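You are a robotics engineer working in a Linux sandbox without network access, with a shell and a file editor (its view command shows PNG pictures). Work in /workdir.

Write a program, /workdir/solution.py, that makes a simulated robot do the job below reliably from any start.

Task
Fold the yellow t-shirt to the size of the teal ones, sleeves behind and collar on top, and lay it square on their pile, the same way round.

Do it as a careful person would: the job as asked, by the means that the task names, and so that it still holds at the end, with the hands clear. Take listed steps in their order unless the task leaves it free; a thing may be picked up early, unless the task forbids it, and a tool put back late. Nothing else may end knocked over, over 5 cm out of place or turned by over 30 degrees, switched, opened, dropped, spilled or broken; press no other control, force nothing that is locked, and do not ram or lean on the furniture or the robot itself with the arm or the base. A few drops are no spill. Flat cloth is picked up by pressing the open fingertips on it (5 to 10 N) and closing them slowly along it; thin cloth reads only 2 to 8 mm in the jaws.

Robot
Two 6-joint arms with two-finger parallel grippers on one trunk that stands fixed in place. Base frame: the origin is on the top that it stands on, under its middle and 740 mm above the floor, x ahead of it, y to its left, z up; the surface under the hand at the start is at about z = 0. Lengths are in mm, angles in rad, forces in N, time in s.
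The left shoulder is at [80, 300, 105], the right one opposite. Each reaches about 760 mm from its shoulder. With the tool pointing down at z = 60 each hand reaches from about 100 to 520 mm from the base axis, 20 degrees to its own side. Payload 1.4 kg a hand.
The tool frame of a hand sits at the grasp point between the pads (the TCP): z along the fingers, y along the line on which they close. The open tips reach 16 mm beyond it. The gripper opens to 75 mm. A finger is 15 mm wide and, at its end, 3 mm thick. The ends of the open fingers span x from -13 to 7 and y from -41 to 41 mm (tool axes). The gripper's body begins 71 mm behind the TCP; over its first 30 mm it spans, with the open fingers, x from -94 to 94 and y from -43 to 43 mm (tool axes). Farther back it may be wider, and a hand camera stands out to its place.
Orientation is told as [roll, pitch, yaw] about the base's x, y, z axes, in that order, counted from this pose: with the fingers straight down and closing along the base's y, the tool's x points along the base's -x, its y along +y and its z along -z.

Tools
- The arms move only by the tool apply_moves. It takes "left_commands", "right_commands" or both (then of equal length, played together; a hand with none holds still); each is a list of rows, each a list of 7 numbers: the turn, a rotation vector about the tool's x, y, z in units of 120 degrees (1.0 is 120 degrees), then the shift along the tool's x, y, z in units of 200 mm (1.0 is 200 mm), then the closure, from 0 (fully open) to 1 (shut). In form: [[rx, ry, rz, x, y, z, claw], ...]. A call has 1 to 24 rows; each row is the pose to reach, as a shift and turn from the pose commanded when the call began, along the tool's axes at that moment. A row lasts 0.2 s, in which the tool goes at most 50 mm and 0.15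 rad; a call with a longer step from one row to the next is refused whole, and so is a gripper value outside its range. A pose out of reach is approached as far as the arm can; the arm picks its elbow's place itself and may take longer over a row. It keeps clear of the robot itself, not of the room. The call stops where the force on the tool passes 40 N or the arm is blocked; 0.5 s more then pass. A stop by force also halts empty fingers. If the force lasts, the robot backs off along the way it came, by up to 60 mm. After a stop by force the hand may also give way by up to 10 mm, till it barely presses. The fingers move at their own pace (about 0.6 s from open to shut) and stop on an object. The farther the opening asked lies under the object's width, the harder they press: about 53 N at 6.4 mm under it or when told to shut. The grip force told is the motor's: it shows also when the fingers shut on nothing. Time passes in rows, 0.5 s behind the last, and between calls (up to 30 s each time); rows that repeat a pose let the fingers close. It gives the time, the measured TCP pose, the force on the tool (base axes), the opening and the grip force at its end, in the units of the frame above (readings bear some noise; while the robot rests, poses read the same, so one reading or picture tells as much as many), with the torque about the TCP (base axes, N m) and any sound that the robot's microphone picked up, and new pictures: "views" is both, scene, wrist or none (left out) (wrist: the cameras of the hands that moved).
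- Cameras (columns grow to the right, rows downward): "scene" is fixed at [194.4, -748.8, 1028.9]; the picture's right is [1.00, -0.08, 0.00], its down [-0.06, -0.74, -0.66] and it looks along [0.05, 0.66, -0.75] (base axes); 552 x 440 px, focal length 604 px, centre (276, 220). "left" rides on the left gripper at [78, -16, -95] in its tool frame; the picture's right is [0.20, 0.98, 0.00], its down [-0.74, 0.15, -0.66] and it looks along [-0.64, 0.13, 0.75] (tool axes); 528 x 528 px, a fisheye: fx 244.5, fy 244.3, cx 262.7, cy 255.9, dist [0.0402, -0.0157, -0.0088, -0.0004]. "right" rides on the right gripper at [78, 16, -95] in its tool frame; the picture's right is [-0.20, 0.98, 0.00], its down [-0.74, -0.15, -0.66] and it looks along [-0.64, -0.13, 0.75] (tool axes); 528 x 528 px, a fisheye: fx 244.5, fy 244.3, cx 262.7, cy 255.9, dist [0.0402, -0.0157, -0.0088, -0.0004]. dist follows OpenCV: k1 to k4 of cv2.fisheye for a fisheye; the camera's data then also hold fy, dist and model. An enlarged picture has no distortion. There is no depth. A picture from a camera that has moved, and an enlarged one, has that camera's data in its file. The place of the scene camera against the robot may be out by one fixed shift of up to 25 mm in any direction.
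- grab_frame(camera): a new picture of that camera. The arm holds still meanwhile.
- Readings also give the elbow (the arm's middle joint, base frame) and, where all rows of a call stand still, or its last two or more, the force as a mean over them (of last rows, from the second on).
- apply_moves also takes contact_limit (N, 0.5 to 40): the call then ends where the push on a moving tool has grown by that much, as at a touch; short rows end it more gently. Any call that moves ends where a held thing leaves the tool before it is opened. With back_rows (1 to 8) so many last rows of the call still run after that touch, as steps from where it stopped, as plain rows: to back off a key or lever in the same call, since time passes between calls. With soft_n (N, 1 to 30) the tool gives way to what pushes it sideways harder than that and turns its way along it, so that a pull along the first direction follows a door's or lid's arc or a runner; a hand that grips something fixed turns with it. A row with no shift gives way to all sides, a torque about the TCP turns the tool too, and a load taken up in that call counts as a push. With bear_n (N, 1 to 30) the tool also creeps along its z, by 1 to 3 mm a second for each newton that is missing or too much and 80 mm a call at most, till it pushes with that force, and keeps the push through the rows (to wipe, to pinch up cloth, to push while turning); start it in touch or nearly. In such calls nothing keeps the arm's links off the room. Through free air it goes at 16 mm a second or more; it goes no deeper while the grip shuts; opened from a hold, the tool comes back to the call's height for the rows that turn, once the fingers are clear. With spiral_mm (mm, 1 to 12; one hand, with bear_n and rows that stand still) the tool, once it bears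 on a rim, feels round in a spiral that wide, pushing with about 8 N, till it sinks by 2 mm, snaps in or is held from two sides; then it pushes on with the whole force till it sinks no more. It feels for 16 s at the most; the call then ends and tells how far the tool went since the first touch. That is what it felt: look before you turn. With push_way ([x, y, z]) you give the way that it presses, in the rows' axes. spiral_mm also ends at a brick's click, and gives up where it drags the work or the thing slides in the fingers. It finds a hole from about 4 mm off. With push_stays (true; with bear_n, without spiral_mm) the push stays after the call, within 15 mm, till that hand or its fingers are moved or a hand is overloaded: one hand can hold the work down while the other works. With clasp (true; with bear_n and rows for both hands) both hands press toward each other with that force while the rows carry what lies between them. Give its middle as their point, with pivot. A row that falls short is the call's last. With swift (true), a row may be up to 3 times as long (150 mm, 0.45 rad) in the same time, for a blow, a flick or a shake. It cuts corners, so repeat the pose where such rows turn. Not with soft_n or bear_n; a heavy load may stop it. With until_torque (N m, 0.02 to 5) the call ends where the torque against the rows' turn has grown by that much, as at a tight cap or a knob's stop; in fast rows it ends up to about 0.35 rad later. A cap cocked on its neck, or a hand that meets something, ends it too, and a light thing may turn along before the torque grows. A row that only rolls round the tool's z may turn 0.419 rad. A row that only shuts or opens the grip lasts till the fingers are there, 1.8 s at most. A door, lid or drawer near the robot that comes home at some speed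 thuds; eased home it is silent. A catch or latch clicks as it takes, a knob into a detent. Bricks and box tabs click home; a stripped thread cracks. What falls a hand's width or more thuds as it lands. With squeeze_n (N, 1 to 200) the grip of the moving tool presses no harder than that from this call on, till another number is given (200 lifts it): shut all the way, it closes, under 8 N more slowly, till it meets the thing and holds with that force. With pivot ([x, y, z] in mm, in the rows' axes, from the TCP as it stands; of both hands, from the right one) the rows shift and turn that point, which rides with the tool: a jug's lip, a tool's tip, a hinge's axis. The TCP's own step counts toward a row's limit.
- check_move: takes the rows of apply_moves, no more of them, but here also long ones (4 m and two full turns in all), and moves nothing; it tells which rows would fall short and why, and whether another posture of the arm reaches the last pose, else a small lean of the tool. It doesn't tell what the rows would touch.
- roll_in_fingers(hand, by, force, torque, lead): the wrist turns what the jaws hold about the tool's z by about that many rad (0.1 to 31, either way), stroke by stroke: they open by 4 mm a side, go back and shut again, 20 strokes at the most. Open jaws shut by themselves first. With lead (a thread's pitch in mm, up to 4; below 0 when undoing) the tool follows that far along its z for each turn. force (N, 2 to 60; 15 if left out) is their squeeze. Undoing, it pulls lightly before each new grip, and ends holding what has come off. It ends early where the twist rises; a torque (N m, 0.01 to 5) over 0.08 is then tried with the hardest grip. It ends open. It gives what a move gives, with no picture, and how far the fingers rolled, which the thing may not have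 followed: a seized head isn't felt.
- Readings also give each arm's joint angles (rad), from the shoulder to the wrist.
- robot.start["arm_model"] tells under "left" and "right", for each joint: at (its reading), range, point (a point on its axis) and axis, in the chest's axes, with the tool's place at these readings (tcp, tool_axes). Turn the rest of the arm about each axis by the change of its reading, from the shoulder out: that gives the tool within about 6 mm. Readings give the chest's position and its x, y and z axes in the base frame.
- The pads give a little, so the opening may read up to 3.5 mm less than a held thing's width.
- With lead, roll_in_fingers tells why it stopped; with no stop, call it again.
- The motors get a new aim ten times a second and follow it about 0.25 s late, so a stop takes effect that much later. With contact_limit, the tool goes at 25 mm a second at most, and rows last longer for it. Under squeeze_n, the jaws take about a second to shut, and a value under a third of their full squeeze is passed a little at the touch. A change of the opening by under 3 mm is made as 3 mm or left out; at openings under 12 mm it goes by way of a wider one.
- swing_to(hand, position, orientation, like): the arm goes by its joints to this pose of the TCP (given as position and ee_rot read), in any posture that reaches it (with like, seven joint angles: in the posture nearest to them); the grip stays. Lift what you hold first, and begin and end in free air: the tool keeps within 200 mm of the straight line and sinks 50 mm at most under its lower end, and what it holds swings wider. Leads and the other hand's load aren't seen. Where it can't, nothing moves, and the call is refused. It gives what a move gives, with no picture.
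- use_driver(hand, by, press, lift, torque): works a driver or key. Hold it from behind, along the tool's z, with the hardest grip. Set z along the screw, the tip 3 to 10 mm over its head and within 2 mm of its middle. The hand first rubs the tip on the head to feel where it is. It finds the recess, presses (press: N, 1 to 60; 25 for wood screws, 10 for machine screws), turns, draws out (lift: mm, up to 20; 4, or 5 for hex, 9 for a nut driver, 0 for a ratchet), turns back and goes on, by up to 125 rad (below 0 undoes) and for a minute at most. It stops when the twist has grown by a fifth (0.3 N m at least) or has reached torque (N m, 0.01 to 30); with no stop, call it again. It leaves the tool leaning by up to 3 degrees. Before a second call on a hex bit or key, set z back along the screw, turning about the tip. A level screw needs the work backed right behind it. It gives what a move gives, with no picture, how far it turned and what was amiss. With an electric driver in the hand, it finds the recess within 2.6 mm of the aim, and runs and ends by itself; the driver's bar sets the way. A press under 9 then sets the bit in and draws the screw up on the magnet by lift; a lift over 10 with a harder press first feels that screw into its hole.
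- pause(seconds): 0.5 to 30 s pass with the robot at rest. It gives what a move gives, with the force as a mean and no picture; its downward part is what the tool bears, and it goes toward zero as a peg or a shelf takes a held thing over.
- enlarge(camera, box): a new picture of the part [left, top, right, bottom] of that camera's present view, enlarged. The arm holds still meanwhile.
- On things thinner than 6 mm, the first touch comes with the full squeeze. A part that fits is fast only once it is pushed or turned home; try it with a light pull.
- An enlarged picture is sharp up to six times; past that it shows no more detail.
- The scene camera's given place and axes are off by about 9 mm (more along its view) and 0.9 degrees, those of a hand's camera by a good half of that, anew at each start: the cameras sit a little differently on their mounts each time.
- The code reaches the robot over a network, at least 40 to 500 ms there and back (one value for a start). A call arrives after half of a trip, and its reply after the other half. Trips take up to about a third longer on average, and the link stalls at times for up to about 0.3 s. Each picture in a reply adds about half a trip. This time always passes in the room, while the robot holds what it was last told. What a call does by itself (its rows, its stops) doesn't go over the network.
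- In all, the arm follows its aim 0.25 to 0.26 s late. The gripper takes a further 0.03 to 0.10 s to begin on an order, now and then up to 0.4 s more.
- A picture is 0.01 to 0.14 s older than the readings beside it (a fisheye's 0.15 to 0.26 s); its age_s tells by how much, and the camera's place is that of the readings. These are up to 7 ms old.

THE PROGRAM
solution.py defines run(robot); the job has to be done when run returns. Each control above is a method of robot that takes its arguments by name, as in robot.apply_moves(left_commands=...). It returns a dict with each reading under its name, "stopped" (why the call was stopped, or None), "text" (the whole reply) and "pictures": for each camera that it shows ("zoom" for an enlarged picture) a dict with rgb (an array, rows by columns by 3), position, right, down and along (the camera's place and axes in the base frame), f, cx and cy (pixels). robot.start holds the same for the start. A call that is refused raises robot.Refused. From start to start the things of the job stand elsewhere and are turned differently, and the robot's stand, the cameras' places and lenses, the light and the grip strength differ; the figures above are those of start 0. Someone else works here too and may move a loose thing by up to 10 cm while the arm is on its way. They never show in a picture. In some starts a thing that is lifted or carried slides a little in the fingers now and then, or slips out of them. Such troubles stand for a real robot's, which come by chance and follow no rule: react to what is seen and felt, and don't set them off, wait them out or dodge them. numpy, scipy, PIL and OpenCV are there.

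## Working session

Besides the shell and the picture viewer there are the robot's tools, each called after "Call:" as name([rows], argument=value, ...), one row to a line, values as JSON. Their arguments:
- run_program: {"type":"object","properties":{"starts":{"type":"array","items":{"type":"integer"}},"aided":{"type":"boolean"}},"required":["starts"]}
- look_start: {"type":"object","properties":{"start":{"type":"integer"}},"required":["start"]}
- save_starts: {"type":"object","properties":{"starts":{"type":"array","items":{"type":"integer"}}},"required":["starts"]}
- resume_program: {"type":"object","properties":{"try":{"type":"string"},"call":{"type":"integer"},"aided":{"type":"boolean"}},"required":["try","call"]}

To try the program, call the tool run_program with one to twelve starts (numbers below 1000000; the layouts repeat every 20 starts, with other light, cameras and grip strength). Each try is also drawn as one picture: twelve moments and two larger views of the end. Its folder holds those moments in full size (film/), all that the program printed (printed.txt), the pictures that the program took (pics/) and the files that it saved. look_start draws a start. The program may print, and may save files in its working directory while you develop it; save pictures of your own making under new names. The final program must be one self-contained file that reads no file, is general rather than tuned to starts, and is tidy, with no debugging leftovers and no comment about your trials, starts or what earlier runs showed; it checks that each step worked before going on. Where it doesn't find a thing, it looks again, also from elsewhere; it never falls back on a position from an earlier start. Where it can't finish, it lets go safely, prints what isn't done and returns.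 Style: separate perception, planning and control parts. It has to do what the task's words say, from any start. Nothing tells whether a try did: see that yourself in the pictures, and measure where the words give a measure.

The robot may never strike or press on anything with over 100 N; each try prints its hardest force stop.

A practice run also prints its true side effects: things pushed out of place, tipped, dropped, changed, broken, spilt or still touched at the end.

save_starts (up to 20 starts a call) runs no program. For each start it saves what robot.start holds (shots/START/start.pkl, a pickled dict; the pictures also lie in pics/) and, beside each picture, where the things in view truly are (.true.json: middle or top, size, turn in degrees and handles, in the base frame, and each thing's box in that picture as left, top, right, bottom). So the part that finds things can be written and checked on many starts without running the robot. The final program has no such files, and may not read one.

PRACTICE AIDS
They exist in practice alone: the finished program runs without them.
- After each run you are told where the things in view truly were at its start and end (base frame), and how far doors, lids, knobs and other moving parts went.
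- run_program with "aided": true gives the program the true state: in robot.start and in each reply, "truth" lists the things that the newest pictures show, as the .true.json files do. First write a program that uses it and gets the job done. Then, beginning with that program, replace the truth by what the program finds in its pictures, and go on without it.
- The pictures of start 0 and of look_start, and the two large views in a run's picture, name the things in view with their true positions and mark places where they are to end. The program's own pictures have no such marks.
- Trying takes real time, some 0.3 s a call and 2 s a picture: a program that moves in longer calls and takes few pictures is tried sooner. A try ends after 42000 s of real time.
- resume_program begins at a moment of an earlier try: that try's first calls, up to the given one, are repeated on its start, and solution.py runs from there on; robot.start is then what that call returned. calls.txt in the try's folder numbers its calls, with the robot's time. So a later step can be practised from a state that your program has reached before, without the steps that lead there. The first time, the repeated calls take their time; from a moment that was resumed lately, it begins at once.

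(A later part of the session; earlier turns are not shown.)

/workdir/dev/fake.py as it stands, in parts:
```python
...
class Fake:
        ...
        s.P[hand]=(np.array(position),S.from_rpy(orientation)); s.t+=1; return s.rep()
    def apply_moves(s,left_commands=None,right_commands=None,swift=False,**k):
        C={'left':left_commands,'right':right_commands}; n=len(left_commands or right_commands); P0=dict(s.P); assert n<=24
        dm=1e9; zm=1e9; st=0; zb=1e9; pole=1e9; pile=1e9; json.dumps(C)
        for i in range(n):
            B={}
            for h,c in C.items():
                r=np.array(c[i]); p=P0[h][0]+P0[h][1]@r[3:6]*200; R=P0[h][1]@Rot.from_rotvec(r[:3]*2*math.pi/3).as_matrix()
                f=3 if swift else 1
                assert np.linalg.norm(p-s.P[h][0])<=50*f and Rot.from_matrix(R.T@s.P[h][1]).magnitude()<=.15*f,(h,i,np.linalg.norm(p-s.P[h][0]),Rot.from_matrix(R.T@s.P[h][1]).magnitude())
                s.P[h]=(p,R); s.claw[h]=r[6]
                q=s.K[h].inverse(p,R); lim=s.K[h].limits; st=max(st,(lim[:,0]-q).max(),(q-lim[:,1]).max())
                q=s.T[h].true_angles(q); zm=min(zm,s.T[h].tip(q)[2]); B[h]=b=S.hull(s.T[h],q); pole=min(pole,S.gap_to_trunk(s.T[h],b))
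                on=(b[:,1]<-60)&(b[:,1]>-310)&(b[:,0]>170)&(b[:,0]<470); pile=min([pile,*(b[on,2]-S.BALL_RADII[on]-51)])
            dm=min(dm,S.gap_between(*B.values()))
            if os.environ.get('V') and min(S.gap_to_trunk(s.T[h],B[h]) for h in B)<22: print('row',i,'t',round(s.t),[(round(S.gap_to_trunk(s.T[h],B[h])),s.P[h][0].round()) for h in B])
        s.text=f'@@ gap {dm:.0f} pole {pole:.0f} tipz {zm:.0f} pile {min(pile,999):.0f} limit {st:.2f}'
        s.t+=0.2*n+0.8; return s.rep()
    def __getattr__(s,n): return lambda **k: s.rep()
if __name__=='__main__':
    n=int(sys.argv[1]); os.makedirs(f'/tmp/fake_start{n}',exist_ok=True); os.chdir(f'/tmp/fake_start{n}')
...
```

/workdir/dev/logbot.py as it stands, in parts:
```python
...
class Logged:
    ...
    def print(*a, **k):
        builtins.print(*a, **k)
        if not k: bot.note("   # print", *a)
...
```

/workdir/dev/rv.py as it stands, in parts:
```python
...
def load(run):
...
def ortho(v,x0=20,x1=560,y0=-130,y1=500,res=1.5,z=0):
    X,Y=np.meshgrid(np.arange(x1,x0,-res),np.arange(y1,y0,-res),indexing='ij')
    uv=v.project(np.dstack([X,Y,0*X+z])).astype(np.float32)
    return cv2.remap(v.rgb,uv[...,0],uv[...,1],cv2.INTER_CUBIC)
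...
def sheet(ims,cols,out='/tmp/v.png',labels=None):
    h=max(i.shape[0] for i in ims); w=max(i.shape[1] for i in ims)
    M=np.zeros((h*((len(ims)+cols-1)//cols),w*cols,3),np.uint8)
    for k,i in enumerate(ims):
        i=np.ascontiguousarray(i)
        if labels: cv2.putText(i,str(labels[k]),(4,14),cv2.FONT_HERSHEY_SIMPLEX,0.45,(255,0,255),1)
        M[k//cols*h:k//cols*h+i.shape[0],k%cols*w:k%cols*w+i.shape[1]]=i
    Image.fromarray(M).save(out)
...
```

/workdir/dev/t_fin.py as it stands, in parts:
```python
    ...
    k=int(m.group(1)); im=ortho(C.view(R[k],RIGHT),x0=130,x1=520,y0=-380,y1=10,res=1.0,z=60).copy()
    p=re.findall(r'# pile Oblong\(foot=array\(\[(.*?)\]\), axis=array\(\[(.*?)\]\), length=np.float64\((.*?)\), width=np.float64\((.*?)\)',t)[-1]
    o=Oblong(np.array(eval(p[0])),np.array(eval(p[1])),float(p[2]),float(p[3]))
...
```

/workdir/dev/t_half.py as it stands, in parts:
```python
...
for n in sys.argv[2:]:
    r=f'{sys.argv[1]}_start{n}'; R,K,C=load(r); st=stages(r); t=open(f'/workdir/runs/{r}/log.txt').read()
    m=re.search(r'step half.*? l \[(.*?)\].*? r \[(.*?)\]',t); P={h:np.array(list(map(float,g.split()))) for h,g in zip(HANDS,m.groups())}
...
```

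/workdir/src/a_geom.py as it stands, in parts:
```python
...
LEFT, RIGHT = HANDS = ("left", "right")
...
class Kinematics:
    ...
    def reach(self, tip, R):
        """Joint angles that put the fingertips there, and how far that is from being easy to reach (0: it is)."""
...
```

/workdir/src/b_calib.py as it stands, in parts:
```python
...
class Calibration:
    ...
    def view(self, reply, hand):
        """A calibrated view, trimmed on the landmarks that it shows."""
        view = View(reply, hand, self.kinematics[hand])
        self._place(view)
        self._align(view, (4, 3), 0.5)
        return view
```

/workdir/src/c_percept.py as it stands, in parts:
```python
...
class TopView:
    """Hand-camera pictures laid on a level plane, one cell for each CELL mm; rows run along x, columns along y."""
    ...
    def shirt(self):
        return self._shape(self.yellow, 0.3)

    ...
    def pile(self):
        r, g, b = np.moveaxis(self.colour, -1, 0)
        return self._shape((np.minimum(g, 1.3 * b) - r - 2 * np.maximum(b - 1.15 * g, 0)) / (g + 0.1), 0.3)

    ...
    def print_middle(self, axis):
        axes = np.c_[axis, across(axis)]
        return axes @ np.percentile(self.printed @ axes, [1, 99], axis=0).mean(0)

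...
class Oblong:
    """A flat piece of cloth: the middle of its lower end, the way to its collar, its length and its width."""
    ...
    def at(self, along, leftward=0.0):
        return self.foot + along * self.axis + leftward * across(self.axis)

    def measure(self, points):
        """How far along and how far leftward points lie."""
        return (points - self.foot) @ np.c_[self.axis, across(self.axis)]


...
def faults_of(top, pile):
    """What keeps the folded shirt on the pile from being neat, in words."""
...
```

Call:
run_program(starts=[12,13,14,15,16,17,18,19,20,21,22,23])

```text
start 12: the program ran to its end; ended at 152 s after 47 calls; force stops 0; side effects: none; picture: runs/010_start12/film.png
truly, at the start (base frame, mm): yellow t-shirt middle [279.0, 207.0, 32.0], its own corners (two of the hem, then the upper outer ends) [[275.0, 286.0, 1.0], [283.0, 214.0, 1.0], [181.0, 158.0, 1.0], [356.0, 262.0, 1.0]], the middle of its top edge [257.0, 123.0, 5.0], 20% lying open; folded teal t-shirt middle [326.0, -183.0, 40.0], turned 82.0 degrees; folded teal t-shirt middle [317.0, -180.0, 19.0], turned 79.0 degrees; white board middle [321.0, -187.0, 5.0], turned 81.0 degrees
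truly, at the end (base frame, mm): yellow t-shirt middle [328.0, 244.0, 25.0], its own corners (two of the hem, then the upper outer ends) [[268.0, 149.0, 4.0], [354.0, 166.0, 13.0], [291.0, 242.0, 20.0], [371.0, 199.0, 1.0]], the middle of its top edge [379.0, 143.0, 31.0], 21% lying open
Looking again, as a hand fell short of its aim
Not done: the shirt is not folded on the pile, as the hands cannot take the shirt as it lies.
sim 47 calls, real 2521

start 13: the program ran to its end; ended at 187 s after 66 calls; force stops 0; side effects: none; picture: runs/010_start13/film.png
truly, at the start (base frame, mm): yellow t-shirt middle [261.0, 213.0, 32.0], its own corners (two of the hem, then the upper outer ends) [[265.0, 134.0, 1.0], [257.0, 206.0, 1.0], [359.0, 262.0, 1.0], [184.0, 158.0, 1.0]], the middle of its top edge [283.0, 297.0, 5.0], 20% lying open; folded teal t-shirt middle [289.0, -183.0, 40.0], turned 86.0 degrees; folded teal t-shirt middle [279.0, -182.0, 19.0], turned 83.0 degrees; white board middle [283.0, -187.0, 5.0], turned 84.0 degrees
truly, at the end (base frame, mm): yellow t-shirt middle [371.0, 166.0, 8.0], its own corners (two of the hem, then the upper outer ends) [[181.0, 23.0, 6.0], [479.0, -15.0, 19.0], [525.0, 321.0, -54.0], [215.0, 124.0, 8.0]], the middle of its top edge [417.0, 218.0, 4.0], 58% lying open; folded teal t-shirt middle [289.0, -183.0, 40.0], turned 86.0 degrees; folded teal t-shirt middle [279.0, -182.0, 19.0], turned 83.0 degrees; white board middle [283.0, -187.0, 5.0], turned 84.0 degrees
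Looking again, as a hand fell short of its aim
Looking again, as a hand fell short of its aim
Looking again, as a hand fell short of its aim
Looking again, as a hand fell short of its aim
Looking again, as a hand fell short of its aim
Looking again, as a hand fell short of its aim
Looking again, as a hand fell short of its aim
Not done: the shirt is not folded on the pile, as too many moves went wrong.
sim 66 calls, real 1585

start 14: the program ran to its end; ended at 153 s after 41 calls; force stops 0; side effects: none; picture: runs/010_start14/film.png
truly, at the start (base frame, mm): yellow t-shirt middle [279.0, 207.0, 32.0], its own corners (two of the hem, then the upper outer ends) [[275.0, 286.0, 1.0], [283.0, 214.0, 1.0], [181.0, 158.0, 1.0], [356.0, 262.0, 1.0]], the middle of its top edge [257.0, 123.0, 5.0], 20% lying open; folded teal t-shirt middle [314.0, -173.0, 40.0], turned 100.0 degrees; folded teal t-shirt middle [304.0, -185.0, 19.0], turned 98.0 degrees; white board middle [310.0, -179.0, 5.0], turned 99.0 degrees
truly, at the end (base frame, mm): yellow t-shirt middle [322.0, -165.0, 65.0], its own corners (two of the hem, then the upper outer ends) [[211.0, -167.0, 52.0], [218.0, -127.0, 52.0], [338.0, -206.0, 61.0], [290.0, -97.0, 52.0]], the middle of its top edge [223.0, -183.0, 62.0], 25% lying open
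Done.
sim 41 calls, real 2463

start 15: the program ran to its end; ended at 166 s after 47 calls; force stops 0; side effects: none; picture: runs/010_start15/film.png
truly, at the start (base frame, mm): yellow t-shirt middle [261.0, 213.0, 32.0], its own corners (two of the hem, then the upper outer ends) [[265.0, 134.0, 1.0], [257.0, 206.0, 1.0], [359.0, 262.0, 1.0], [184.0, 158.0, 1.0]], the middle of its top edge [283.0, 297.0, 5.0], 20% lying open; folded teal t-shirt middle [306.0, -192.0, 40.0], turned 86.0 degrees; folded teal t-shirt middle [296.0, -191.0, 19.0], turned 83.0 degrees; white board middle [301.0, -196.0, 5.0], turned 85.0 degrees
truly, at the end (base frame, mm): yellow t-shirt middle [307.0, -185.0, 69.0], its own corners (two of the hem, then the upper outer ends) [[225.0, -133.0, 52.0], [216.0, -153.0, 53.0], [301.0, -216.0, 67.0], [264.0, -142.0, 51.0]], the middle of its top edge [200.0, -168.0, 63.0], 23% lying open
Not done: the shirt is on the pile, but its size is not the pile's.
sim 47 calls, real 2822

start 16: the program ran to its end; ended at 164 s after 44 calls; force stops 0; side effects: none; picture: runs/010_start16/film.png
truly, at the start (base frame, mm): yellow t-shirt middle [279.0, 207.0, 32.0], its own corners (two of the hem, then the upper outer ends) [[275.0, 286.0, 1.0], [283.0, 214.0, 1.0], [181.0, 158.0, 1.0], [356.0, 262.0, 1.0]], the middle of its top edge [257.0, 123.0, 5.0], 20% lying open; folded teal t-shirt middle [323.0, -175.0, 40.0], turned 89.0 degrees; folded teal t-shirt middle [313.0, -177.0, 19.0], turned 87.0 degrees; white board middle [318.0, -180.0, 5.0], turned 88.0 degrees
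truly, at the end (base frame, mm): yellow t-shirt middle [337.0, -177.0, 67.0], its own corners (two of the hem, then the upper outer ends) [[245.0, -163.0, 57.0], [242.0, -178.0, 54.0], [338.0, -228.0, 73.0], [313.0, -105.0, 52.0]], the middle of its top edge [226.0, -165.0, 59.0], 24% lying open
Folding the shirt again, as its size is not the pile's
Looking again, as the right hand caught no cloth
Not done: the shirt is on the pile, but its size is not the pile's.
sim 44 calls, real 2731

start 17: the program ran to its end; ended at 174 s after 48 calls; force stops 0; side effects: none; picture: runs/010_start17/film.png
truly, at the start (base frame, mm): yellow t-shirt middle [261.0, 213.0, 32.0], its own corners (two of the hem, then the upper outer ends) [[265.0, 134.0, 1.0], [257.0, 206.0, 1.0], [359.0, 262.0, 1.0], [184.0, 158.0, 1.0]], the middle of its top edge [283.0, 297.0, 5.0], 20% lying open; folded teal t-shirt middle [333.0, -177.0, 40.0], turned 91.0 degrees; folded teal t-shirt middle [323.0, -181.0, 19.0], turned 89.0 degrees; white board middle [328.0, -181.0, 5.0], turned 90.0 degrees
truly, at the end (base frame, mm): yellow t-shirt middle [340.0, -176.0, 64.0], its own corners (two of the hem, then the upper outer ends) [[258.0, -150.0, 52.0], [232.0, -147.0, 52.0], [345.0, -222.0, 67.0], [297.0, -136.0, 54.0]], the middle of its top edge [229.0, -161.0, 63.0], 25% lying open
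Done.
sim 48 calls, real 2896

start 18: the program ran to its end; ended at 163 s after 44 calls; force stops 0; side effects: none; picture: runs/010_start18/film.png
truly, at the start (base frame, mm): yellow t-shirt middle [279.0, 207.0, 32.0], its own corners (two of the hem, then the upper outer ends) [[275.0, 286.0, 1.0], [283.0, 214.0, 1.0], [181.0, 158.0, 1.0], [356.0, 262.0, 1.0]], the middle of its top edge [257.0, 123.0, 5.0], 20% lying open; folded teal t-shirt middle [317.0, -175.0, 40.0], turned 92.0 degrees; folded teal t-shirt middle [307.0, -180.0, 19.0], turned 89.0 degrees; white board middle [312.0, -180.0, 5.0], turned 91.0 degrees
truly, at the end (base frame, mm): yellow t-shirt middle [341.0, -162.0, 63.0], its own corners (two of the hem, then the upper outer ends) [[230.0, -130.0, 53.0], [226.0, -154.0, 54.0], [330.0, -214.0, 67.0], [366.0, -60.0, 43.0]], the middle of its top edge [243.0, -198.0, 71.0], 25% lying open
Folding the shirt again, as its size is not the pile's and a part of it sticks out and its collar is out of place
Looking again, as the right hand caught no cloth
Not done: the shirt is on the pile, but its edges are off the pile's and its size is not the pile's and a part of it sticks out and its collar is out of place.
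sim 44 calls, real 2703

start 19: the program ran to its end; ended at 269 s after 72 calls; force stops 0; side effects: none; picture: runs/010_start19/film.png
truly, at the start (base frame, mm): yellow t-shirt middle [261.0, 213.0, 32.0], its own corners (two of the hem, then the upper outer ends) [[265.0, 134.0, 1.0], [257.0, 206.0, 1.0], [359.0, 262.0, 1.0], [184.0, 158.0, 1.0]], the middle of its top edge [283.0, 297.0, 5.0], 20% lying open; folded teal t-shirt middle [332.0, -181.0, 40.0], turned 108.0 degrees; folded teal t-shirt middle [323.0, -192.0, 19.0], turned 105.0 degrees; white board middle [328.0, -187.0, 5.0], turned 107.0 degrees
truly, at the end (base frame, mm): yellow t-shirt middle [330.0, 188.0, 4.0], its own corners (two of the hem, then the upper outer ends) [[164.0, 376.0, 13.0], [100.0, 110.0, 16.0], [409.0, -6.0, 3.0], [500.0, 387.0, 8.0]], the middle of its top edge [518.0, 128.0, -2.0], 91% lying open; folded teal t-shirt middle [332.0, -181.0, 40.0], turned 108.0 degrees; folded teal t-shirt middle [323.0, -192.0, 19.0], turned 105.0 degrees; white board middle [328.0, -187.0, 5.0], turned 107.0 degrees
Looking again, as the left hand lost the cloth
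Not done: the shirt is not folded on the pile, as too many moves went wrong.
sim 72 calls, real 3736

start 20: the program ran to its end; ended at 145 s after 40 calls; force stops 0; side effects: none; picture: runs/010_start20/film.png
truly, at the start (base frame, mm): yellow t-shirt middle [279.0, 207.0, 32.0], its own corners (two of the hem, then the upper outer ends) [[275.0, 286.0, 1.0], [283.0, 214.0, 1.0], [181.0, 158.0, 1.0], [356.0, 262.0, 1.0]], the middle of its top edge [257.0, 123.0, 5.0], 20% lying open; folded teal t-shirt middle [308.0, -191.0, 40.0], turned 91.0 degrees; folded teal t-shirt middle [298.0, -195.0, 19.0], turned 89.0 degrees; white board middle [303.0, -195.0, 5.0], turned 90.0 degrees
truly, at the end (base frame, mm): yellow t-shirt middle [307.0, -193.0, 66.0], its own corners (two of the hem, then the upper outer ends) [[203.0, -187.0, 52.0], [229.0, -174.0, 52.0], [306.0, -231.0, 71.0], [278.0, -153.0, 56.0]], the middle of its top edge [204.0, -185.0, 62.0], 25% lying open
Done.
sim 40 calls, real 2601

start 21: the program ran to its end; ended at 262 s after 67 calls; force stops 0; side effects: none; picture: runs/010_start21/film.png
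truly, at the start (base frame, mm): yellow t-shirt middle [261.0, 213.0, 32.0], its own corners (two of the hem, then the upper outer ends) [[265.0, 134.0, 1.0], [257.0, 206.0, 1.0], [359.0, 262.0, 1.0], [184.0, 158.0, 1.0]], the middle of its top edge [283.0, 297.0, 5.0], 20% lying open; folded teal t-shirt middle [346.0, -173.0, 40.0], turned 95.0 degrees; folded teal t-shirt middle [334.0, -181.0, 19.0], turned 93.0 degrees; white board middle [341.0, -178.0, 5.0], turned 94.0 degrees
truly, at the end (base frame, mm): yellow t-shirt middle [273.0, 190.0, 7.0], its own corners (two of the hem, then the upper outer ends) [[361.0, 148.0, 2.0], [139.0, -40.0, 2.0], [453.0, 54.0, 7.0], [191.0, 421.0, 13.0]], the middle of its top edge [394.0, 306.0, 2.0], 65% lying open; folded teal t-shirt middle [346.0, -173.0, 40.0], turned 95.0 degrees; folded teal t-shirt middle [334.0, -181.0, 19.0], turned 93.0 degrees; white board middle [341.0, -178.0, 5.0], turned 94.0 degrees
Not done: the shirt is not folded on the pile, as too many moves went wrong.
sim 67 calls, real 3823

start 22: the program ran to its end; ended at 170 s after 45 calls; force stops 0; side effects: none; picture: runs/010_start22/film.png
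truly, at the start (base frame, mm): yellow t-shirt middle [279.0, 207.0, 32.0], its own corners (two of the hem, then the upper outer ends) [[275.0, 286.0, 1.0], [283.0, 214.0, 1.0], [181.0, 158.0, 1.0], [356.0, 262.0, 1.0]], the middle of its top edge [257.0, 123.0, 5.0], 20% lying open; folded teal t-shirt middle [336.0, -184.0, 40.0], turned 87.0 degrees; folded teal t-shirt middle [326.0, -184.0, 19.0], turned 85.0 degrees; white board middle [331.0, -188.0, 5.0], turned 86.0 degrees
truly, at the end (base frame, mm): yellow t-shirt middle [385.0, -192.0, 67.0], its own corners (two of the hem, then the upper outer ends) [[418.0, -101.0, 52.0], [407.0, -183.0, 65.0], [361.0, -229.0, 68.0], [321.0, -129.0, 58.0]], the middle of its top edge [251.0, -168.0, 52.0], 25% lying open
Folding the shirt again, as its edges are off the pile's and a part of it sticks out
Looking again, as the right hand caught no cloth
Not done: the shirt is on the pile, but its edges are off the pile's and its size is not the pile's and a part of it sticks out.
sim 45 calls, real 2678

start 23: the program ran to its end; ended at 169 s after 48 calls; force stops 0; side effects: none; picture: runs/010_start23/film.png
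truly, at the start (base frame, mm): yellow t-shirt middle [261.0, 213.0, 32.0], its own corners (two of the hem, then the upper outer ends) [[265.0, 134.0, 1.0], [257.0, 206.0, 1.0], [359.0, 262.0, 1.0], [184.0, 158.0, 1.0]], the middle of its top edge [283.0, 297.0, 5.0], 20% lying open; folded teal t-shirt middle [308.0, -176.0, 40.0], turned 92.0 degrees; folded teal t-shirt middle [298.0, -181.0, 19.0], turned 90.0 degrees; white board middle [303.0, -181.0, 5.0], turned 91.0 degrees
truly, at the end (base frame, mm): yellow t-shirt middle [327.0, -173.0, 68.0], its own corners (two of the hem, then the upper outer ends) [[289.0, -139.0, 68.0], [231.0, -180.0, 60.0], [333.0, -216.0, 68.0], [287.0, -90.0, 52.0]], the middle of its top edge [208.0, -175.0, 56.0], 23% lying open
Not done: the shirt is on the pile, but its size is not the pile's.
sim 48 calls, real 2858
```

```bash
cd /workdir; ls runs | grep 010; ls runs/010_start14; for n in 12 13 14 15 16 17 18 19 20 21 22 23; do echo "== $n"; grep -E "# (variant|agree|step|overview|final|print)" runs/010_start$n/log.txt | sed 's/np.float64//g; s/array//g; s/^ *# //; s/\(\.[0-9][0-9]\)[0-9]*/\1/g' | cut -c1-150 | grep -v "^print" | head -24; done
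```

```text
010_start12
010_start13
010_start14
010_start15
010_start16
010_start17
010_start18
010_start19
010_start20
010_start21
010_start22
010_start23
calibration.pkl
calls.txt
film
film.png
log.txt
pics
printed.txt
r000.pkl
r001.pkl
r002.pkl
r003.pkl
r004.pkl
r005.pkl
r006.pkl
r007.pkl
r008.pkl
r009.pkl
r010.pkl
r013.pkl
r014.pkl
r015.pkl
r020.pkl
r021.pkl
r025.pkl
r026.pkl
r030.pkl
r031.pkl
r033.pkl
r040.pkl
r041.pkl
solution.py
== 12
variant None
agree 1.0 [510.02   0.  ]
overview 14 area 27119 print 0.00
step spread cost 0.9 gap 41 l [362. 269.] swerve 0.00 r [183. 160.] swerve 0.30
overview 20 area 99229 print 0.00
step flatten cost 1.2 gap 41 l [467. 297.] swerve -0.25 r [421.  12.] swerve 0.25
overview 25 area 131691 print 1.06 Oblong(foot=([149.21, 246.82]), axis=([ 0.95, -0.3 ]), length=430.0, width=(320.60))
step halve cost 0.4 gap 58 l [401. 328.] swerve 0.30 r [310.  37.] swerve 0.30
overview 31 area 76592 print 1.14 Half(foot=([220.85, 233.04]), axis=([ 0.95, -0.32]), length=(212.54), width=318.0, hem=(219.52))
step stack cost 4.1 gap 22 l [200. 147.] swerve 0.30 r [384.  84.] swerve 0.00
overview 45 area 28464 print 0.38
== 13
variant None
agree 1.0 [510.31   0.  ]
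overview 14 area 27651 print 0.00
step spread cost 0.4 gap 35 l [360. 262.] swerve 0.00 r [179. 152.] swerve -0.30
overview 20 area 104957 print 0.77
step turn cost 1.3 gap 35 l [465. 330.] swerve 0.00 r [451.  41.] swerve -0.30
overview 25 area 81596 print 0.60
step flatten cost 1.5 gap 35 l [199.  35.] swerve 0.30 r [482.   1.] swerve -0.30
overview 31 area 81487 print 0.58
step flatten cost 1.5 gap 35 l [198.  37.] swerve 0.30 r [482.   4.] swerve -0.30
overview 37 area 81415 print 0.58
step flatten cost 1.6 gap 34 l [198.  36.] swerve 0.30 r [483.   5.] swerve -0.30
overview 43 area 81482 print 0.58
step flatten cost 1.6 gap 34 l [198.  37.] swerve 0.30 r [482.   5.] swerve -0.30
overview 49 area 81484 print 0.58
step flatten cost 1.6 gap 34 l [198.  37.] swerve 0.30 r [483.   5.] swerve -0.30
overview 55 area 81610 print 0.57
step flatten cost 1.6 gap 34 l [198.  37.] swerve 0.30 r [482.   5.] swerve -0.30
overview 61 area 81458 print 0.58
step flatten cost 1.6 gap 34 l [198.  37.] swerve 0.30 r [482.   5.] swerve -0.30
== 14
variant {'STACK_SKEW': 8.0}
agree 1.0 [510.14  -0.  ]
overview 14 area 27108 print 0.00
step spread cost 0.5 gap 37 l [363. 268.] swerve 0.30 r [182. 160.] swerve -0.30
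overview 20 area 97892 print 0.00
step flatten cost 1.0 gap 41 l [471. 296.] swerve -0.25 r [421.  11.] swerve 0.00
overview 25 area 131136 print 1.01 Oblong(foot=([146.8 , 231.85]), axis=([ 0.97, -0.22]), length=430.0, width=(310.60))
step halve cost 0.2 gap 55 l [390. 327.] swerve -0.00 r [325.  40.] swerve 0.30
overview 31 area 84229 print 1.07 Half(foot=([206.89, 235.14]), axis=([ 0.92, -0.39]), length=(213.14), width=310.0, hem=(219.09))
step stack cost 1.4 gap 34 l [183. 158.] swerve 0.30 r [360.  74.] swerve 0.00
final 40 []
== 15
variant {'STACK_SKEW': 8.0, 'STACK_ROWS': 6}
agree 1.0 [510.22   0.  ]
overview 14 area 27934 print 0.00
step spread cost 0.3 gap 39 l [360. 263.] swerve 0.30 r [179. 152.] swerve 0.00
overview 20 area 96960 print 0.74
step turn cost 1.5 gap 36 l [429. 290.] swerve 0.30 r [416.  17.] swerve -0.30
overview 25 area 85556 print 0.31
step flatten cost 1.6 gap 36 l [194.  36.] swerve 0.60 r [472.   1.] swerve -0.30
overview 32 area 132611 print 1.09 Oblong(foot=([144.21, 246.17]), axis=([ 0.94, -0.34]), length=430.0, width=(320.65))
step halve cost 0.2 gap 61 l [399. 316.] swerve 0.00 r [296.  30.] swerve 0.30
overview 38 area 79470 print 1.11 Half(foot=([214.45, 228.49]), axis=([ 0.95, -0.33]), length=(217.25), width=316.0, hem=(212.62))
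step stack cost 1.5 gap 34 l [196. 150.] swerve 0.30 r [377.  79.] swerve 0.00
final 46 ["its size is not the pile's"]
== 16
variant {'STACK_OPENING': 50.0}
agree 1.0 [509.4   0. ]
overview 14 area 27375 print 0.00
step spread cost 0.8 gap 39 l [363. 268.] swerve 0.60 r [182. 161.] swerve 0.00
overview 20 area 95389 print 0.00
step flatten cost 0.8 gap 56 l [466. 288.] swerve 0.00 r [407.   5.] swerve -0.30
overview 25 area 136199 print 1.09 Oblong(foot=([134.61, 248.71]), axis=([ 0.94, -0.35]), length=430.0, width=(322.68))
step halve cost 0.2 gap 60 l [391. 316.] swerve 0.00 r [283.  29.] swerve 0.30
overview 31 area 78421 print 1.12 Half(foot=([217.17, 231.76]), axis=([ 0.95, -0.32]), length=(214.57), width=322.0, hem=(219.34))
step stack cost 1.3 gap 39 l [196. 145.] swerve 0.30 r [382.  82.] swerve -0.00
final 39 ["its size is not the pile's"]
step spread cost 1.1 gap 36 l [ 271. -105.] swerve -0.00 r [ 269. -265.] swerve -0.00
final 43 ["its size is not the pile's"]
== 17
variant {'STACK_ROWS': 6}
agree 1.0 [510.07  -0.  ]
overview 14 area 27676 print 0.00
step spread cost 0.4 gap 34 l [360. 262.] swerve 0.00 r [180. 152.] swerve -0.30
overview 20 area 105325 print 0.83
step turn cost 1.0 gap 38 l [462. 325.] swerve 0.30 r [449.  39.] swerve -0.30
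overview 25 area 78312 print 0.00
step flatten cost 1.2 gap 35 l [191.  40.] swerve 0.30 r [478.  -3.] swerve -0.30
overview 32 area 126541 print 1.03 Oblong(foot=([138.17, 244.04]), axis=([ 0.94, -0.33]), length=430.0, width=(321.13))
step halve cost 0.2 gap 75 l [393. 316.] swerve -0.00 r [291.  28.] swerve -0.30
overview 38 area 77324 print 1.06 Half(foot=([220.26, 225.9 ]), axis=([ 0.95, -0.3 ]), length=(215.07), width=314.0, hem=(214.37))
step stack cost 1.2 gap 36 l [202. 140.] swerve 0.30 r [389.  81.] swerve 0.00
final 47 []
== 18
variant {'STACK_OPENING': 50.0, 'STACK_SKEW': 8.0}
agree 1.0 [509.68   0.  ]
overview 14 area 27312 print 0.00
step spread cost 0.5 gap 33 l [362. 268.] swerve 0.00 r [183. 160.] swerve -0.30
overview 20 area 101152 print 0.00
step flatten cost 1.0 gap 49 l [471. 308.] swerve -0.25 r [434.  23.] swerve -0.30
overview 25 area 133999 print 1.02 Oblong(foot=([141.35, 247.83]), axis=([ 0.92, -0.38]), length=430.0, width=(321.54))
step halve cost 0.0 gap 67 l [399. 306.] swerve 0.00 r [283.  24.] swerve 0.00
overview 31 area 77719 print 1.06 Half(foot=([212.41, 231.16]), axis=([ 0.94, -0.34]), length=(212.52), width=312.0, hem=(218.16))
step stack cost 1.2 gap 37 l [193. 153.] swerve 0.30 r [373.  80.] swerve -0.00
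final 39 ["its size is not the pile's", 'a part of it sticks out', 'its collar is out of place']
step spread cost 1.1 gap 38 l [ 284. -114.] swerve 0.00 r [ 290. -274.] swerve -0.00
final 43 ["its edges are off the pile's", "its size is not the pile's", 'a part of it sticks out', 'its collar is out of place']
== 19
variant {'STACK_INSETS': (12.0, 14.0)}
agree 1.0 [510.35   0.  ]
overview 14 area 27661 print 0.00
step spread cost 0.4 gap 35 l [359. 263.] swerve 0.30 r [179. 152.] swerve 0.00
overview 20 area 104489 print 0.84
step turn cost 2.1 gap 35 l [464. 322.] swerve -0.25 r [447.  39.] swerve -0.30
overview 25 area 80111 print 0.16
step flatten cost 2.2 gap 35 l [186.  44.] swerve 0.30 r [468. -11.] swerve -0.30
overview 32 area 132320 print 0.97 Oblong(foot=([137.51, 241.01]), axis=([ 0.96, -0.27]), length=430.0, width=(320.50))
step halve cost 0.1 gap 73 l [387. 329.] swerve 0.00 r [304.  36.] swerve 0.00
overview 38 area 79251 print 1.02 Half(foot=([218.84, 226.68]), axis=([ 0.95, -0.31]), length=(213.54), width=316.0, hem=(218.19))
step stack cost 1.3 gap 33 l [203. 139.] swerve -0.00 r [382.  82.] swerve 0.00
overview 47 area 78440 print 1.02
step turn cost 1.4 gap 34 l [447. 306.] swerve -0.00 r [369.  29.] swerve -0.30
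overview 52 area 81662 print 0.00
step flatten cost 2.4 gap 34 l [192.  34.] swerve 0.30 r [475.  -0.] swerve -0.30
overview 59 area 128919 print 0.00 None
step turn cost 2.1 gap 32 l [202. 368.] swerve 0.30 r [114. 103.] swerve 0.00
overview 64 area 75904 print 0.30
step flatten cost 2.6 gap 34 l [194.  29.] swerve 0.30 r [476. -21.] swerve -0.30
== 20
variant {'STACK_SLACK': 10.0}
agree 1.0 [510.27   0.  ]
overview 14 area 27248 print 0.00
step spread cost 0.8 gap 33 l [362. 267.] swerve 0.30 r [182. 160.] swerve -0.00
overview 20 area 99342 print 0.00
step flatten cost 1.1 gap 60 l [475. 290.] swerve 0.00 r [419.   7.] swerve 0.00
overview 25 area 134672 print 1.04 Oblong(foot=([141.53, 247.12]), axis=([ 0.95, -0.32]), length=430.0, width=(321.21))
step halve cost 0.4 gap 52 l [395. 323.] swerve 0.30 r [298.  34.] swerve 0.30
overview 31 area 78394 print 1.02 Half(foot=([214.  , 235.16]), axis=([ 0.93, -0.36]), length=(218.03), width=316.0, hem=(209.62))
step stack cost 2.2 gap 37 l [190. 149.] swerve 0.30 r [369.  81.] swerve 0.00
final 39 []
== 21
variant {'STACK_FORCE': 11.0}
agree 1.0 [509.86   0.  ]
overview 14 area 27521 print 0.00
step spread cost 0.3 gap 34 l [360. 262.] swerve 0.00 r [180. 152.] swerve 0.00
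overview 20 area 101999 print 0.80
step turn cost 2.0 gap 35 l [459. 320.] swerve 0.00 r [446.  39.] swerve -0.60
overview 25 area 86192 print 0.24
step turn cost 0.9 gap 42 l [495. 318.] swerve 0.00 r [469.  -6.] swerve -0.30
overview 30 area 85549 print 0.76
step spread cost 0.1 gap 103 l [429. 295.] swerve 0.00 r [170.  34.] swerve 0.00
overview 36 area 96031 print 0.96
step spread cost 0.1 gap 161 l [211. 430.] swerve 0.00 r [150. -23.] swerve 0.00
overview 42 area 95083 print 0.97
step spread cost 0.1 gap 157 l [208. 430.] swerve 0.00 r [143. -22.] swerve 0.00
overview 48 area 95222 print 0.93
step spread cost 0.1 gap 160 l [197. 427.] swerve 0.00 r [142. -27.] swerve 0.00
overview 54 area 94340 print 0.92
step spread cost 0.1 gap 158 l [199. 427.] swerve -0.00 r [140. -26.] swerve 0.00
overview 60 area 93824 print 0.92
step spread cost 0.1 gap 161 l [198. 425.] swerve -0.00 r [147. -28.] swerve 0.00
== 22
variant {'STACK_TILT': 0.0}
agree 1.0 [509.83   0.  ]
overview 14 area 26426 print 0.00
step spread cost 0.8 gap 31 l [362. 267.] swerve 0.30 r [185. 162.] swerve 0.00
overview 20 area 98473 print 0.04
step flatten cost 1.1 gap 38 l [462. 280.] swerve -0.25 r [403.   0.] swerve 0.25
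overview 25 area 132300 print 0.92 Oblong(foot=([144.29, 246.91]), axis=([ 0.97, -0.25]), length=430.0, width=(319.11))
step halve cost 0.1 gap 70 l [392. 339.] swerve 0.00 r [315.  46.] swerve 0.00
overview 31 area 80889 print 0.98 Half(foot=([219.46, 230.51]), axis=([ 0.95, -0.3 ]), length=(211.87), width=312.0, hem=(216.93))
step stack cost 2.4 gap 28 l [200. 144.] swerve 0.30 r [385.  85.] swerve 0.00
final 40 ["its edges are off the pile's", 'a part of it sticks out']
step spread cost 1.1 gap 41 l [ 289. -108.] swerve 0.30 r [ 281. -267.] swerve 0.00
final 44 ["its edges are off the pile's", "its size is not the pile's", 'a part of it sticks out']
== 23
variant {'STACK_STROKE': 20.0}
agree 1.0 [510.79   0.  ]
overview 14 area 27183 print 0.00
step spread cost 0.3 gap 37 l [360. 262.] swerve 0.30 r [180. 152.] swerve 0.00
overview 20 area 103309 print 0.75
step turn cost 1.5 gap 39 l [467. 325.] swerve 0.00 r [449.  42.] swerve 0.00
overview 25 area 79777 print 0.22
step flatten cost 1.4 gap 41 l [198.  37.] swerve 0.30 r [474.  -7.] swerve -0.30
overview 32 area 129210 print 0.90 Oblong(foot=([140.42, 243.78]), axis=([ 0.94, -0.33]), length=430.0, width=(320.43))
step halve cost 0.1 gap 72 l [394. 316.] swerve -0.00 r [294.  29.] swerve 0.00
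overview 38 area 75066 print 0.92 Half(foot=([221.03, 226.22]), axis=([ 0.95, -0.31]), length=(214.71), width=314.0, hem=(213.20))
step stack cost 1.3 gap 34 l [202. 141.] swerve 0.30 r [387.  81.] swerve 0.00
final 47 ["its size is not the pile's"]
```

```bash
cd /workdir; cat > dev/t_fin.py <<'E'
# final views with the pile's outline: python3 t_fin.py run starts...   (n:k picks the k-th final)
from rv import *
import re
def packet(top,pile):
    offsets = pile.measure(top.shirt.points) - (pile.length / 2, 0.0)
    outward = np.array([[1, 0], [-1, 0], [0, 1], [0, -1]])
    reaches, facing = offsets @ outward.T, pile.measure(pile.foot + top.shirt.normals) @ outward.T
    edges = np.array([np.percentile(reach[way >= min(way.max(), 0.7)], 60) for reach, way in zip(reaches.T, facing.T)])
    c=pile.measure(top.print_middle(pile.axis))-(pile.length/2,0)
    return f'edges(collar,fold,far,near) {(edges-np.repeat([pile.length,pile.width],2)/2).round()} out {(reaches.max(0)-edges).round()} size {edges[:2].sum():.0f}x{edges[2:].sum():.0f} box {reaches.max(0)[:2].sum():.0f}x{reaches.max(0)[2:].sum():.0f} collar {(c+(160-pile.length/2,0)).round()}'
if __name__=='__main__':
  ims=[];L=[]
  for a in sys.argv[2:]:
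    n,_,j=a.partition(':'); r=f'{sys.argv[1]}_start{n}'; R,K,C=load(r); t=open(f'/workdir/runs/{r}/log.txt').read(); m=re.findall(r'# final (\d+)',t)
    if not m: continue
    k=int(m[int(j or 0)]); v=C.view(R[k],RIGHT); im=ortho(v,x0=150,x1=490,y0=-350,y1=-10,res=0.9,z=65).copy()
    p=re.findall(r'# pile Oblong\(foot=array\(\[(.*?)\]\), axis=array\(\[(.*?)\]\), length=np.float64\((.*?)\), width=np.float64\((.*?)\)',t[:t.index(f'# final {k}')])[-1]
    o=Oblong(np.array(eval(p[0])),np.array(eval(p[1])),float(p[2]),float(p[3]))
    P=np.array([o.at(a,b*o.width/2) for a,b in((0,1),(0,-1),(o.length,-1),(o.length,1))]); cv2.polylines(im,[(np.c_[-10-P[:,1],490-P[:,0]]/0.9).round().astype(np.int32)],True,(255,0,0),1)
    ims.append(im); L.append(f'{a} {k}'); top=TopView([v],65); print(a,f'pile {o.length:.0f}x{o.width:.0f}',packet(top,o),len(faults_of(top,o)))
  sheet(ims,4,labels=L)
E
python3 dev/t_fin.py 010 14 15 16 17 18 20 22 23
```

```text
14 pile 212x170 edges(collar,fold,far,near) [  4.   2. -11.   1.] out [6. 1. 2. 5.] size 218x160 box 224x167 collar [1. 4.] 0
15 pile 211x169 edges(collar,fold,far,near) [  1.  -1. -14.  -5.] out [ 9.  1.  5. 13.] size 211x150 box 221x168 collar [7. 4.] 1
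16 pile 213x170 edges(collar,fold,far,near) [-5. 10. -6. -8.] out [4. 5. 2. 4.] size 219x156 box 228x161 collar [-5. 10.] 1
17 pile 210x168 edges(collar,fold,far,near) [-3.  4.  2.  0.] out [2. 1. 1. 4.] size 211x171 box 214x175 collar [5. 5.] 0
18 pile 211x169 edges(collar,fold,far,near) [  0.  19. -15.  -6.] out [ 4.  2.  1. 34.] size 230x148 box 237x183 collar [-25.  18.] 3
20 pile 212x171 edges(collar,fold,far,near) [-0. -6.  6. -6.] out [14.  6.  2.  8.] size 206x171 box 225x181 collar [17. 19.] 0
22 pile 213x170 edges(collar,fold,far,near) [-19.  31.  -7.  -2.] out [11. 22.  2.  3.] size 225x160 box 258x166 collar [-9.  6.] 2
23 pile 210x168 edges(collar,fold,far,near) [ -6.  12. -11.  -6.] out [13.  1.  2. 10.] size 217x151 box 231x164 collar [ 4. 16.] 1
```

View /tmp/v.png

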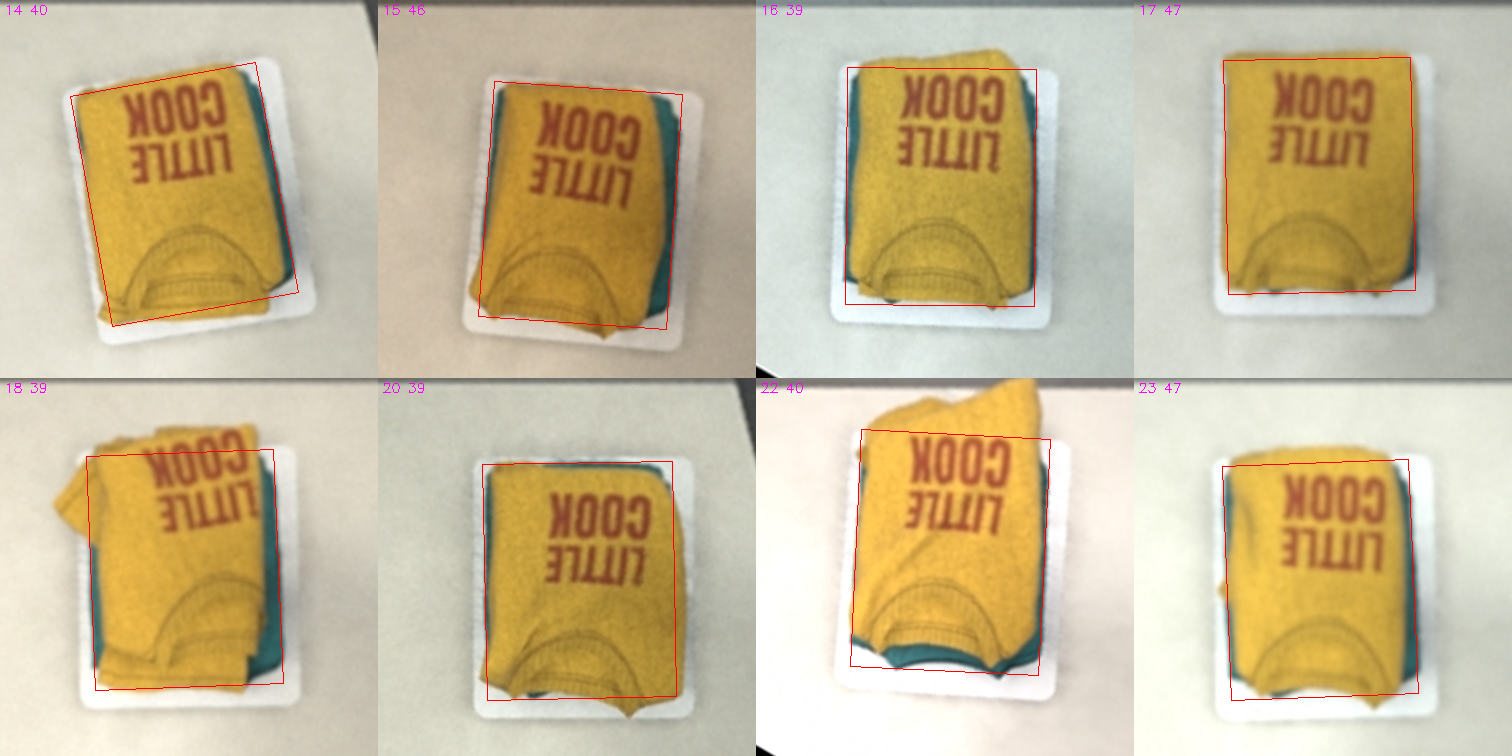

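```bash
cd /workdir; f(){ sed 's/np.float64//g; s/array//g; s/apply_moves//; s/real [0-9/]* //'; }; echo 12; sed -n '/step stack/,$p' runs/010_start12/log.txt | f | cut -c1-420 | head -14; echo 13; sed -n '/step flatten/,$p' runs/010_start13/log.txt | f | cut -c1-520 | head -5; echo 19;  sed -n '/step stack/,$p' runs/010_start19/log.txt | f | cut -c1-300 | head -14
```

```text
12
   # step stack cost 4.1 gap 22 l [200. 147.] swerve 0.30 r [384.  84.] swerve 0.00
32  rows 14 t=108.8 | l [187.0, 132.0, 161.5] F[0.0, -1.3, 2.1] w60.0 g0.0 | r [267.4, -413.0, 318.0] F[-3.1, -1.0, -7.5] w60.0 g0.1   
33  rows 14 t=112.2 | l [186.4, 128.8, 74.9] F[0.4, -0.5, 1.4] w60.0 g0.0 | r [392.4, 63.4, 62.3] F[0.7, 0.1, 0.8] w60.0 g0.0   
   # at l tip [199. 148.  53.] err [-1.  1.  4.] w 60.0 r tip [385.  83.  50.] err [ 1. -2.  1.] w 60.0
34  rows 15 t=116.2 | l [187.4, 117.6, 28.3] F[-1.6, -1.4, 6.6] w4.8 g23.4 | r [395.2, 71.6, 21.6] F[4.6, 9.8, 8.5] w3.9 g19.7   
   # at l tip [200. 137.   6.] err [ 12. -23.  13.] w 4.8 r tip [387.  90.  10.] err [20. 13. 38.] w 3.9
35  rows 16 t=120.0 | l [290.9, 208.5, 339.9] F[-1.7, -2.1, -2.6] w3.6 g59.9 | r [367.0, -2.6, 311.6] F[-1.6, 0.1, -2.6] w3.6 g16.3   
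   # at l tip [300. 199. 322.] err [ 1. -2. -1.] w 3.6 r tip [359.  24. 315.] err [-1.  4. -7.] w 3.6
36  rows 18 t=124.3 | l [422.7, -84.0, 390.2] F[-3.4, 2.8, -3.6] w3.3 g60.2 | r [256.0, -87.0, 356.1] F[0.9, -1.1, -0.9] w3.3 g14.9   
   # at l tip [430. -89. 366.] err [-9. -2.  3.] w 3.3 r tip [254. -62. 361.] err [ 4. -1. -2.] w 3.3
37  rows 12 t=127.2 | l [400.3, -284.4, 234.0] F[5.2, -9.6, 3.1] w3.3 g59.9 | r [218.9, -265.0, 218.0] F[0.7, -1.7, 0.2] w3.3 g13.8   
   # at l tip [ 405. -285.  212.] err [-4. -0. -2.] w 3.3 r tip [ 225. -258.  216.] err [ 4. -1.  2.] w 3.3
38  rows 11 t=129.2 | l [422.8, -174.8, 133.6] F[-10.3, 7.5, -4.1] w3.3 g59.6 | r [236.4, -166.9, 135.7] F[0.1, -2.1, 0.3] w3.3 g13.8   right hand out of reach, approached as far as the arm can: row 7 (row 7: the arm would meet the other arm; short by 11.0 mm and 0.017 rad)
39  rows 20 t=133.9 | l [359.4, 155.9, 367.1] F[4.5, -0.9, 7.0] w3.3 g59.9 | r [298.7, -51.4, 340.3] F[-1.6, -2.1, -3.3] w3.0 g13.8   
13
   # step flatten cost 1.5 gap 35 l [199.  35.] swerve 0.30 r [482.   1.] swerve -0.30
26  rows 14 t=83.4 | l [195.1, 30.5, 156.9] F[1.0, -1.9, 1.9] w35.9 g0.0 | r [294.6, -431.5, 335.3] F[-3.2, -0.3, -6.4] w35.9 g0.0   
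27  rows 13 t=85.9 | l [193.4, 26.2, 110.9] F[1.9, -2.0, 3.9] w35.9 g0.1 | r [477.8, 5.3, 143.7] F[-0.5, -0.4, -0.3] w35.9 g0.1   right hand out of reach, approached as far as the arm can: row 10 (row 10: the arm would meet the other arm; short by 35.0 mm and 0.07 rad)
   # print Looking again, as a hand fell short of its aim
28  rows 7 t=88.3 | l [216.2, 27.7, 228.7] F[-0.4, 0.0, -1.2] w35.9 g0.0 | r [500.7, 6.1, 264.2] F[10.4, 10.4, 8.8] w35.9 g0.0   
19
   # step stack cost 1.3 gap 33 l [203. 139.] swerve -0.00 r [382.  82.] swerve 0.00
39  rows 23 t=144.9 | l [192.6, 139.5, 61.1] F[2.9, -3.5, 2.8] w60.5 g0.1 | r [380.6, 84.5, 60.6] F[1.6, 3.1, 1.5] w59.7 g0.0   
   # at l tip [203. 138.  50.] err [-0. -2.  1.] w 60.5 r tip [382.  82.  48.] err [ 1.  0. -1.] w 59.7
40  rows 15 t=147.8 | l [194.1, 138.6, 18.2] F[-0.8, 1.2, 8.5] w60.5 g0.1 | r [377.5, 84.8, 19.4] F[-6.2, -11.1, 7.0] w59.7 g0.1   left hand out of reach, approached as far as the arm can: row 8 (row 8: the arm would meet the robot's body; short by 15.0 mm and 0.052 rad)
   # at l tip [205. 138.   7.] err [ 17. -20.  19.] w 60.5 r tip [380.  82.   7.] err [12.  7. 30.] w 59.7
41  rows 16 t=151.7 | l [289.9, 206.5, 337.0] F[-0.5, -2.0, -3.0] w0.0 g36.9 | r [366.9, 15.8, 324.1] F[1.6, 0.7, 1.4] w0.0 g42.8   
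   # at l tip [299. 198. 327.] err [-2.  1.  5.] w 0.0 r tip [364.  26. 313.] err [ 4.  3. -9.] w 0.0
42  rows 13 t=155.0 | l [280.0, 315.9, 55.7] F[-0.5, -0.1, 3.8] w0.0 g37.6 | r [335.7, 126.3, 46.2] F[4.3, 5.6, 1.4] w0.0 g42.4   
   # at l tip [283. 304.  44.] err [ 3. -3.  4.] w 0.0 r tip [335. 132.  35.] err [-4. -1. -5.] w 0.0
   # print Looking again, as the left hand lost the cloth
43  rows 13 t=158.7 | l [304.9, 310.4, 176.5] F[-2.0, -2.3, -4.5] w35.9 g0.0 | r [363.4, 124.4, 161.6] F[-1.2, 0.4, -4.8] w35.9 g0.1   
   # at l tip [308. 302. 162.] err [ 3. -4.  3.] w 35.9 r tip [361. 132. 149.] err [ -3.  -1. -11.] w 35.9
44  rows 14 t=162.2 | l [354.9, 270.3, 522.0] F[0.0, -0.4, -2.1] w0.0 g41.9 | r [358.7, -210.2, 514.9] F[-1.2, 0.2, -3.8] w0.0 g41.8   
   # at l tip [369. 271. 516.] err [-6.  7.  5.] w 0.0 r tip [ 371. -207.  512.] err [ 8.  4. -2.] w 0.0
```

```bash
cd /workdir; for n in 14 15 16 17 18 20 22 23; do echo $n $(sed -n '/step stack/,/final/p' runs/010_start$n/log.txt | grep "# at" | sed -n '1,12p' | sed -E 's/.*l tip \[(.*)\] err \[(.*)\] w (.*) r tip \[(.*)\] err \[(.*)\] w (.*)/[\3 \6]/'); done; sed -n '/step stack/,/final/p' runs/010_start22/log.txt | grep "# at"; sed -n '/step stack/,/final/p' runs/010_start18/log.txt | grep "# at"
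```

```text
14 [59.9 60.2] [3.6 5.0] [3.4 3.9] [3.1 3.6] [3.1 3.6] [3.1 3.6] [0.0 0.0]
15 [59.8 59.7] [2.9 4.8] [2.6 4.2] [2.6 4.1] [2.6 3.9] [2.6 3.7] [0.0 0.0]
16 [49.9 49.7] [4.4 3.5] [3.9 3.0] [3.7 3.0] [3.7 2.8] [3.5 2.8] [0.0 0.0]
17 [60.3 60.1] [4.4 4.2] [4.2 4.0] [4.0 4.0] [4.0 4.0] [4.0 4.0] [0.0 0.0]
18 [49.6 50.0] [3.8 4.2] [3.6 4.0] [2.9 3.8] [2.9 3.8] [2.9 3.8] [0.0 0.0]
20 [60.4 60.0] [3.8 5.3] [3.4 4.6] [3.4 4.2] [3.4 4.2] [3.0 4.2] [0.0 0.0]
22 [60.0 60.3] [4.8 3.0] [4.5 2.7] [4.2 2.7] [4.2 2.7] [4.2 2.7] [0.0 0.0]
23 [60.0 60.0] [4.6 3.4] [4.2 3.4] [4.2 3.0] [4.2 3.0] [3.8 3.0] [0.0 0.0]
   # at l tip [202. 146.  53.] err [2. 2. 4.] w 60.0 r tip [385.  85.  53.] err [-1. -1.  4.] w 60.3
   # at l tip [201. 134.   7.] err [ 13. -22.  14.] w 4.8 r tip [386.  92.   9.] err [16. 14. 35.] w 3.0
   # at l tip [300. 199. 321.] err [ 1. -1. -1.] w 4.5 r tip [359.  26. 321.] err [-1.  6. -2.] w 2.7
   # at l tip [429. -80. 359.] err [-8. -2. -4.] w 4.2 r tip [250. -71. 364.] err [ 3. -2.  0.] w 2.7
   # at l tip [ 424. -275.  213.] err [-4.  2. -1.] w 4.2 r tip [ 240. -266.  213.] err [ 2.  2. -1.] w 2.7
   # at l tip [ 432. -123.   75.] err [-3. -6.  8.] w 4.2 r tip [ 247. -109.   67.] err [ 1. -1.  2.] w 2.7
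   # at l tip [382. 258. 499.] err [ 1. -2. -2.] w 0.0 r tip [ 351. -204.  525.] err [-1.  1. -0.] w 0.0
   # at l tip [194. 152.  51.] err [ 1. -2.  2.] w 49.6 r tip [379.  87.  52.] err [6. 7. 3.] w 50.0
   # at l tip [193. 145.   6.] err [ 12. -22.  14.] w 3.8 r tip [373.  82.   6.] err [ 9.  9. 25.] w 4.2
   # at l tip [297. 201. 318.] err [-2.  1. -3.] w 3.6 r tip [359.  22. 318.] err [-2.  2. -4.] w 4.0
   # at l tip [407. -58. 359.] err [-5.  1. -4.] w 2.9 r tip [225. -67. 362.] err [ 3.  0. -1.] w 3.8
   # at l tip [ 417. -260.  211.] err [-3. -1. -1.] w 2.9 r tip [ 233. -265.  214.] err [4. 1. 1.] w 3.8
   # at l tip [ 412. -105.   70.] err [-2. -5.  4.] w 2.9 r tip [ 224. -110.   66.] err [ 1. -3. -0.] w 3.8
   # at l tip [380. 262. 499.] err [-1. -2. -0.] w 0.0 r tip [ 374. -203.  492.] err [ 0.  1. -0.] w 0.0
```

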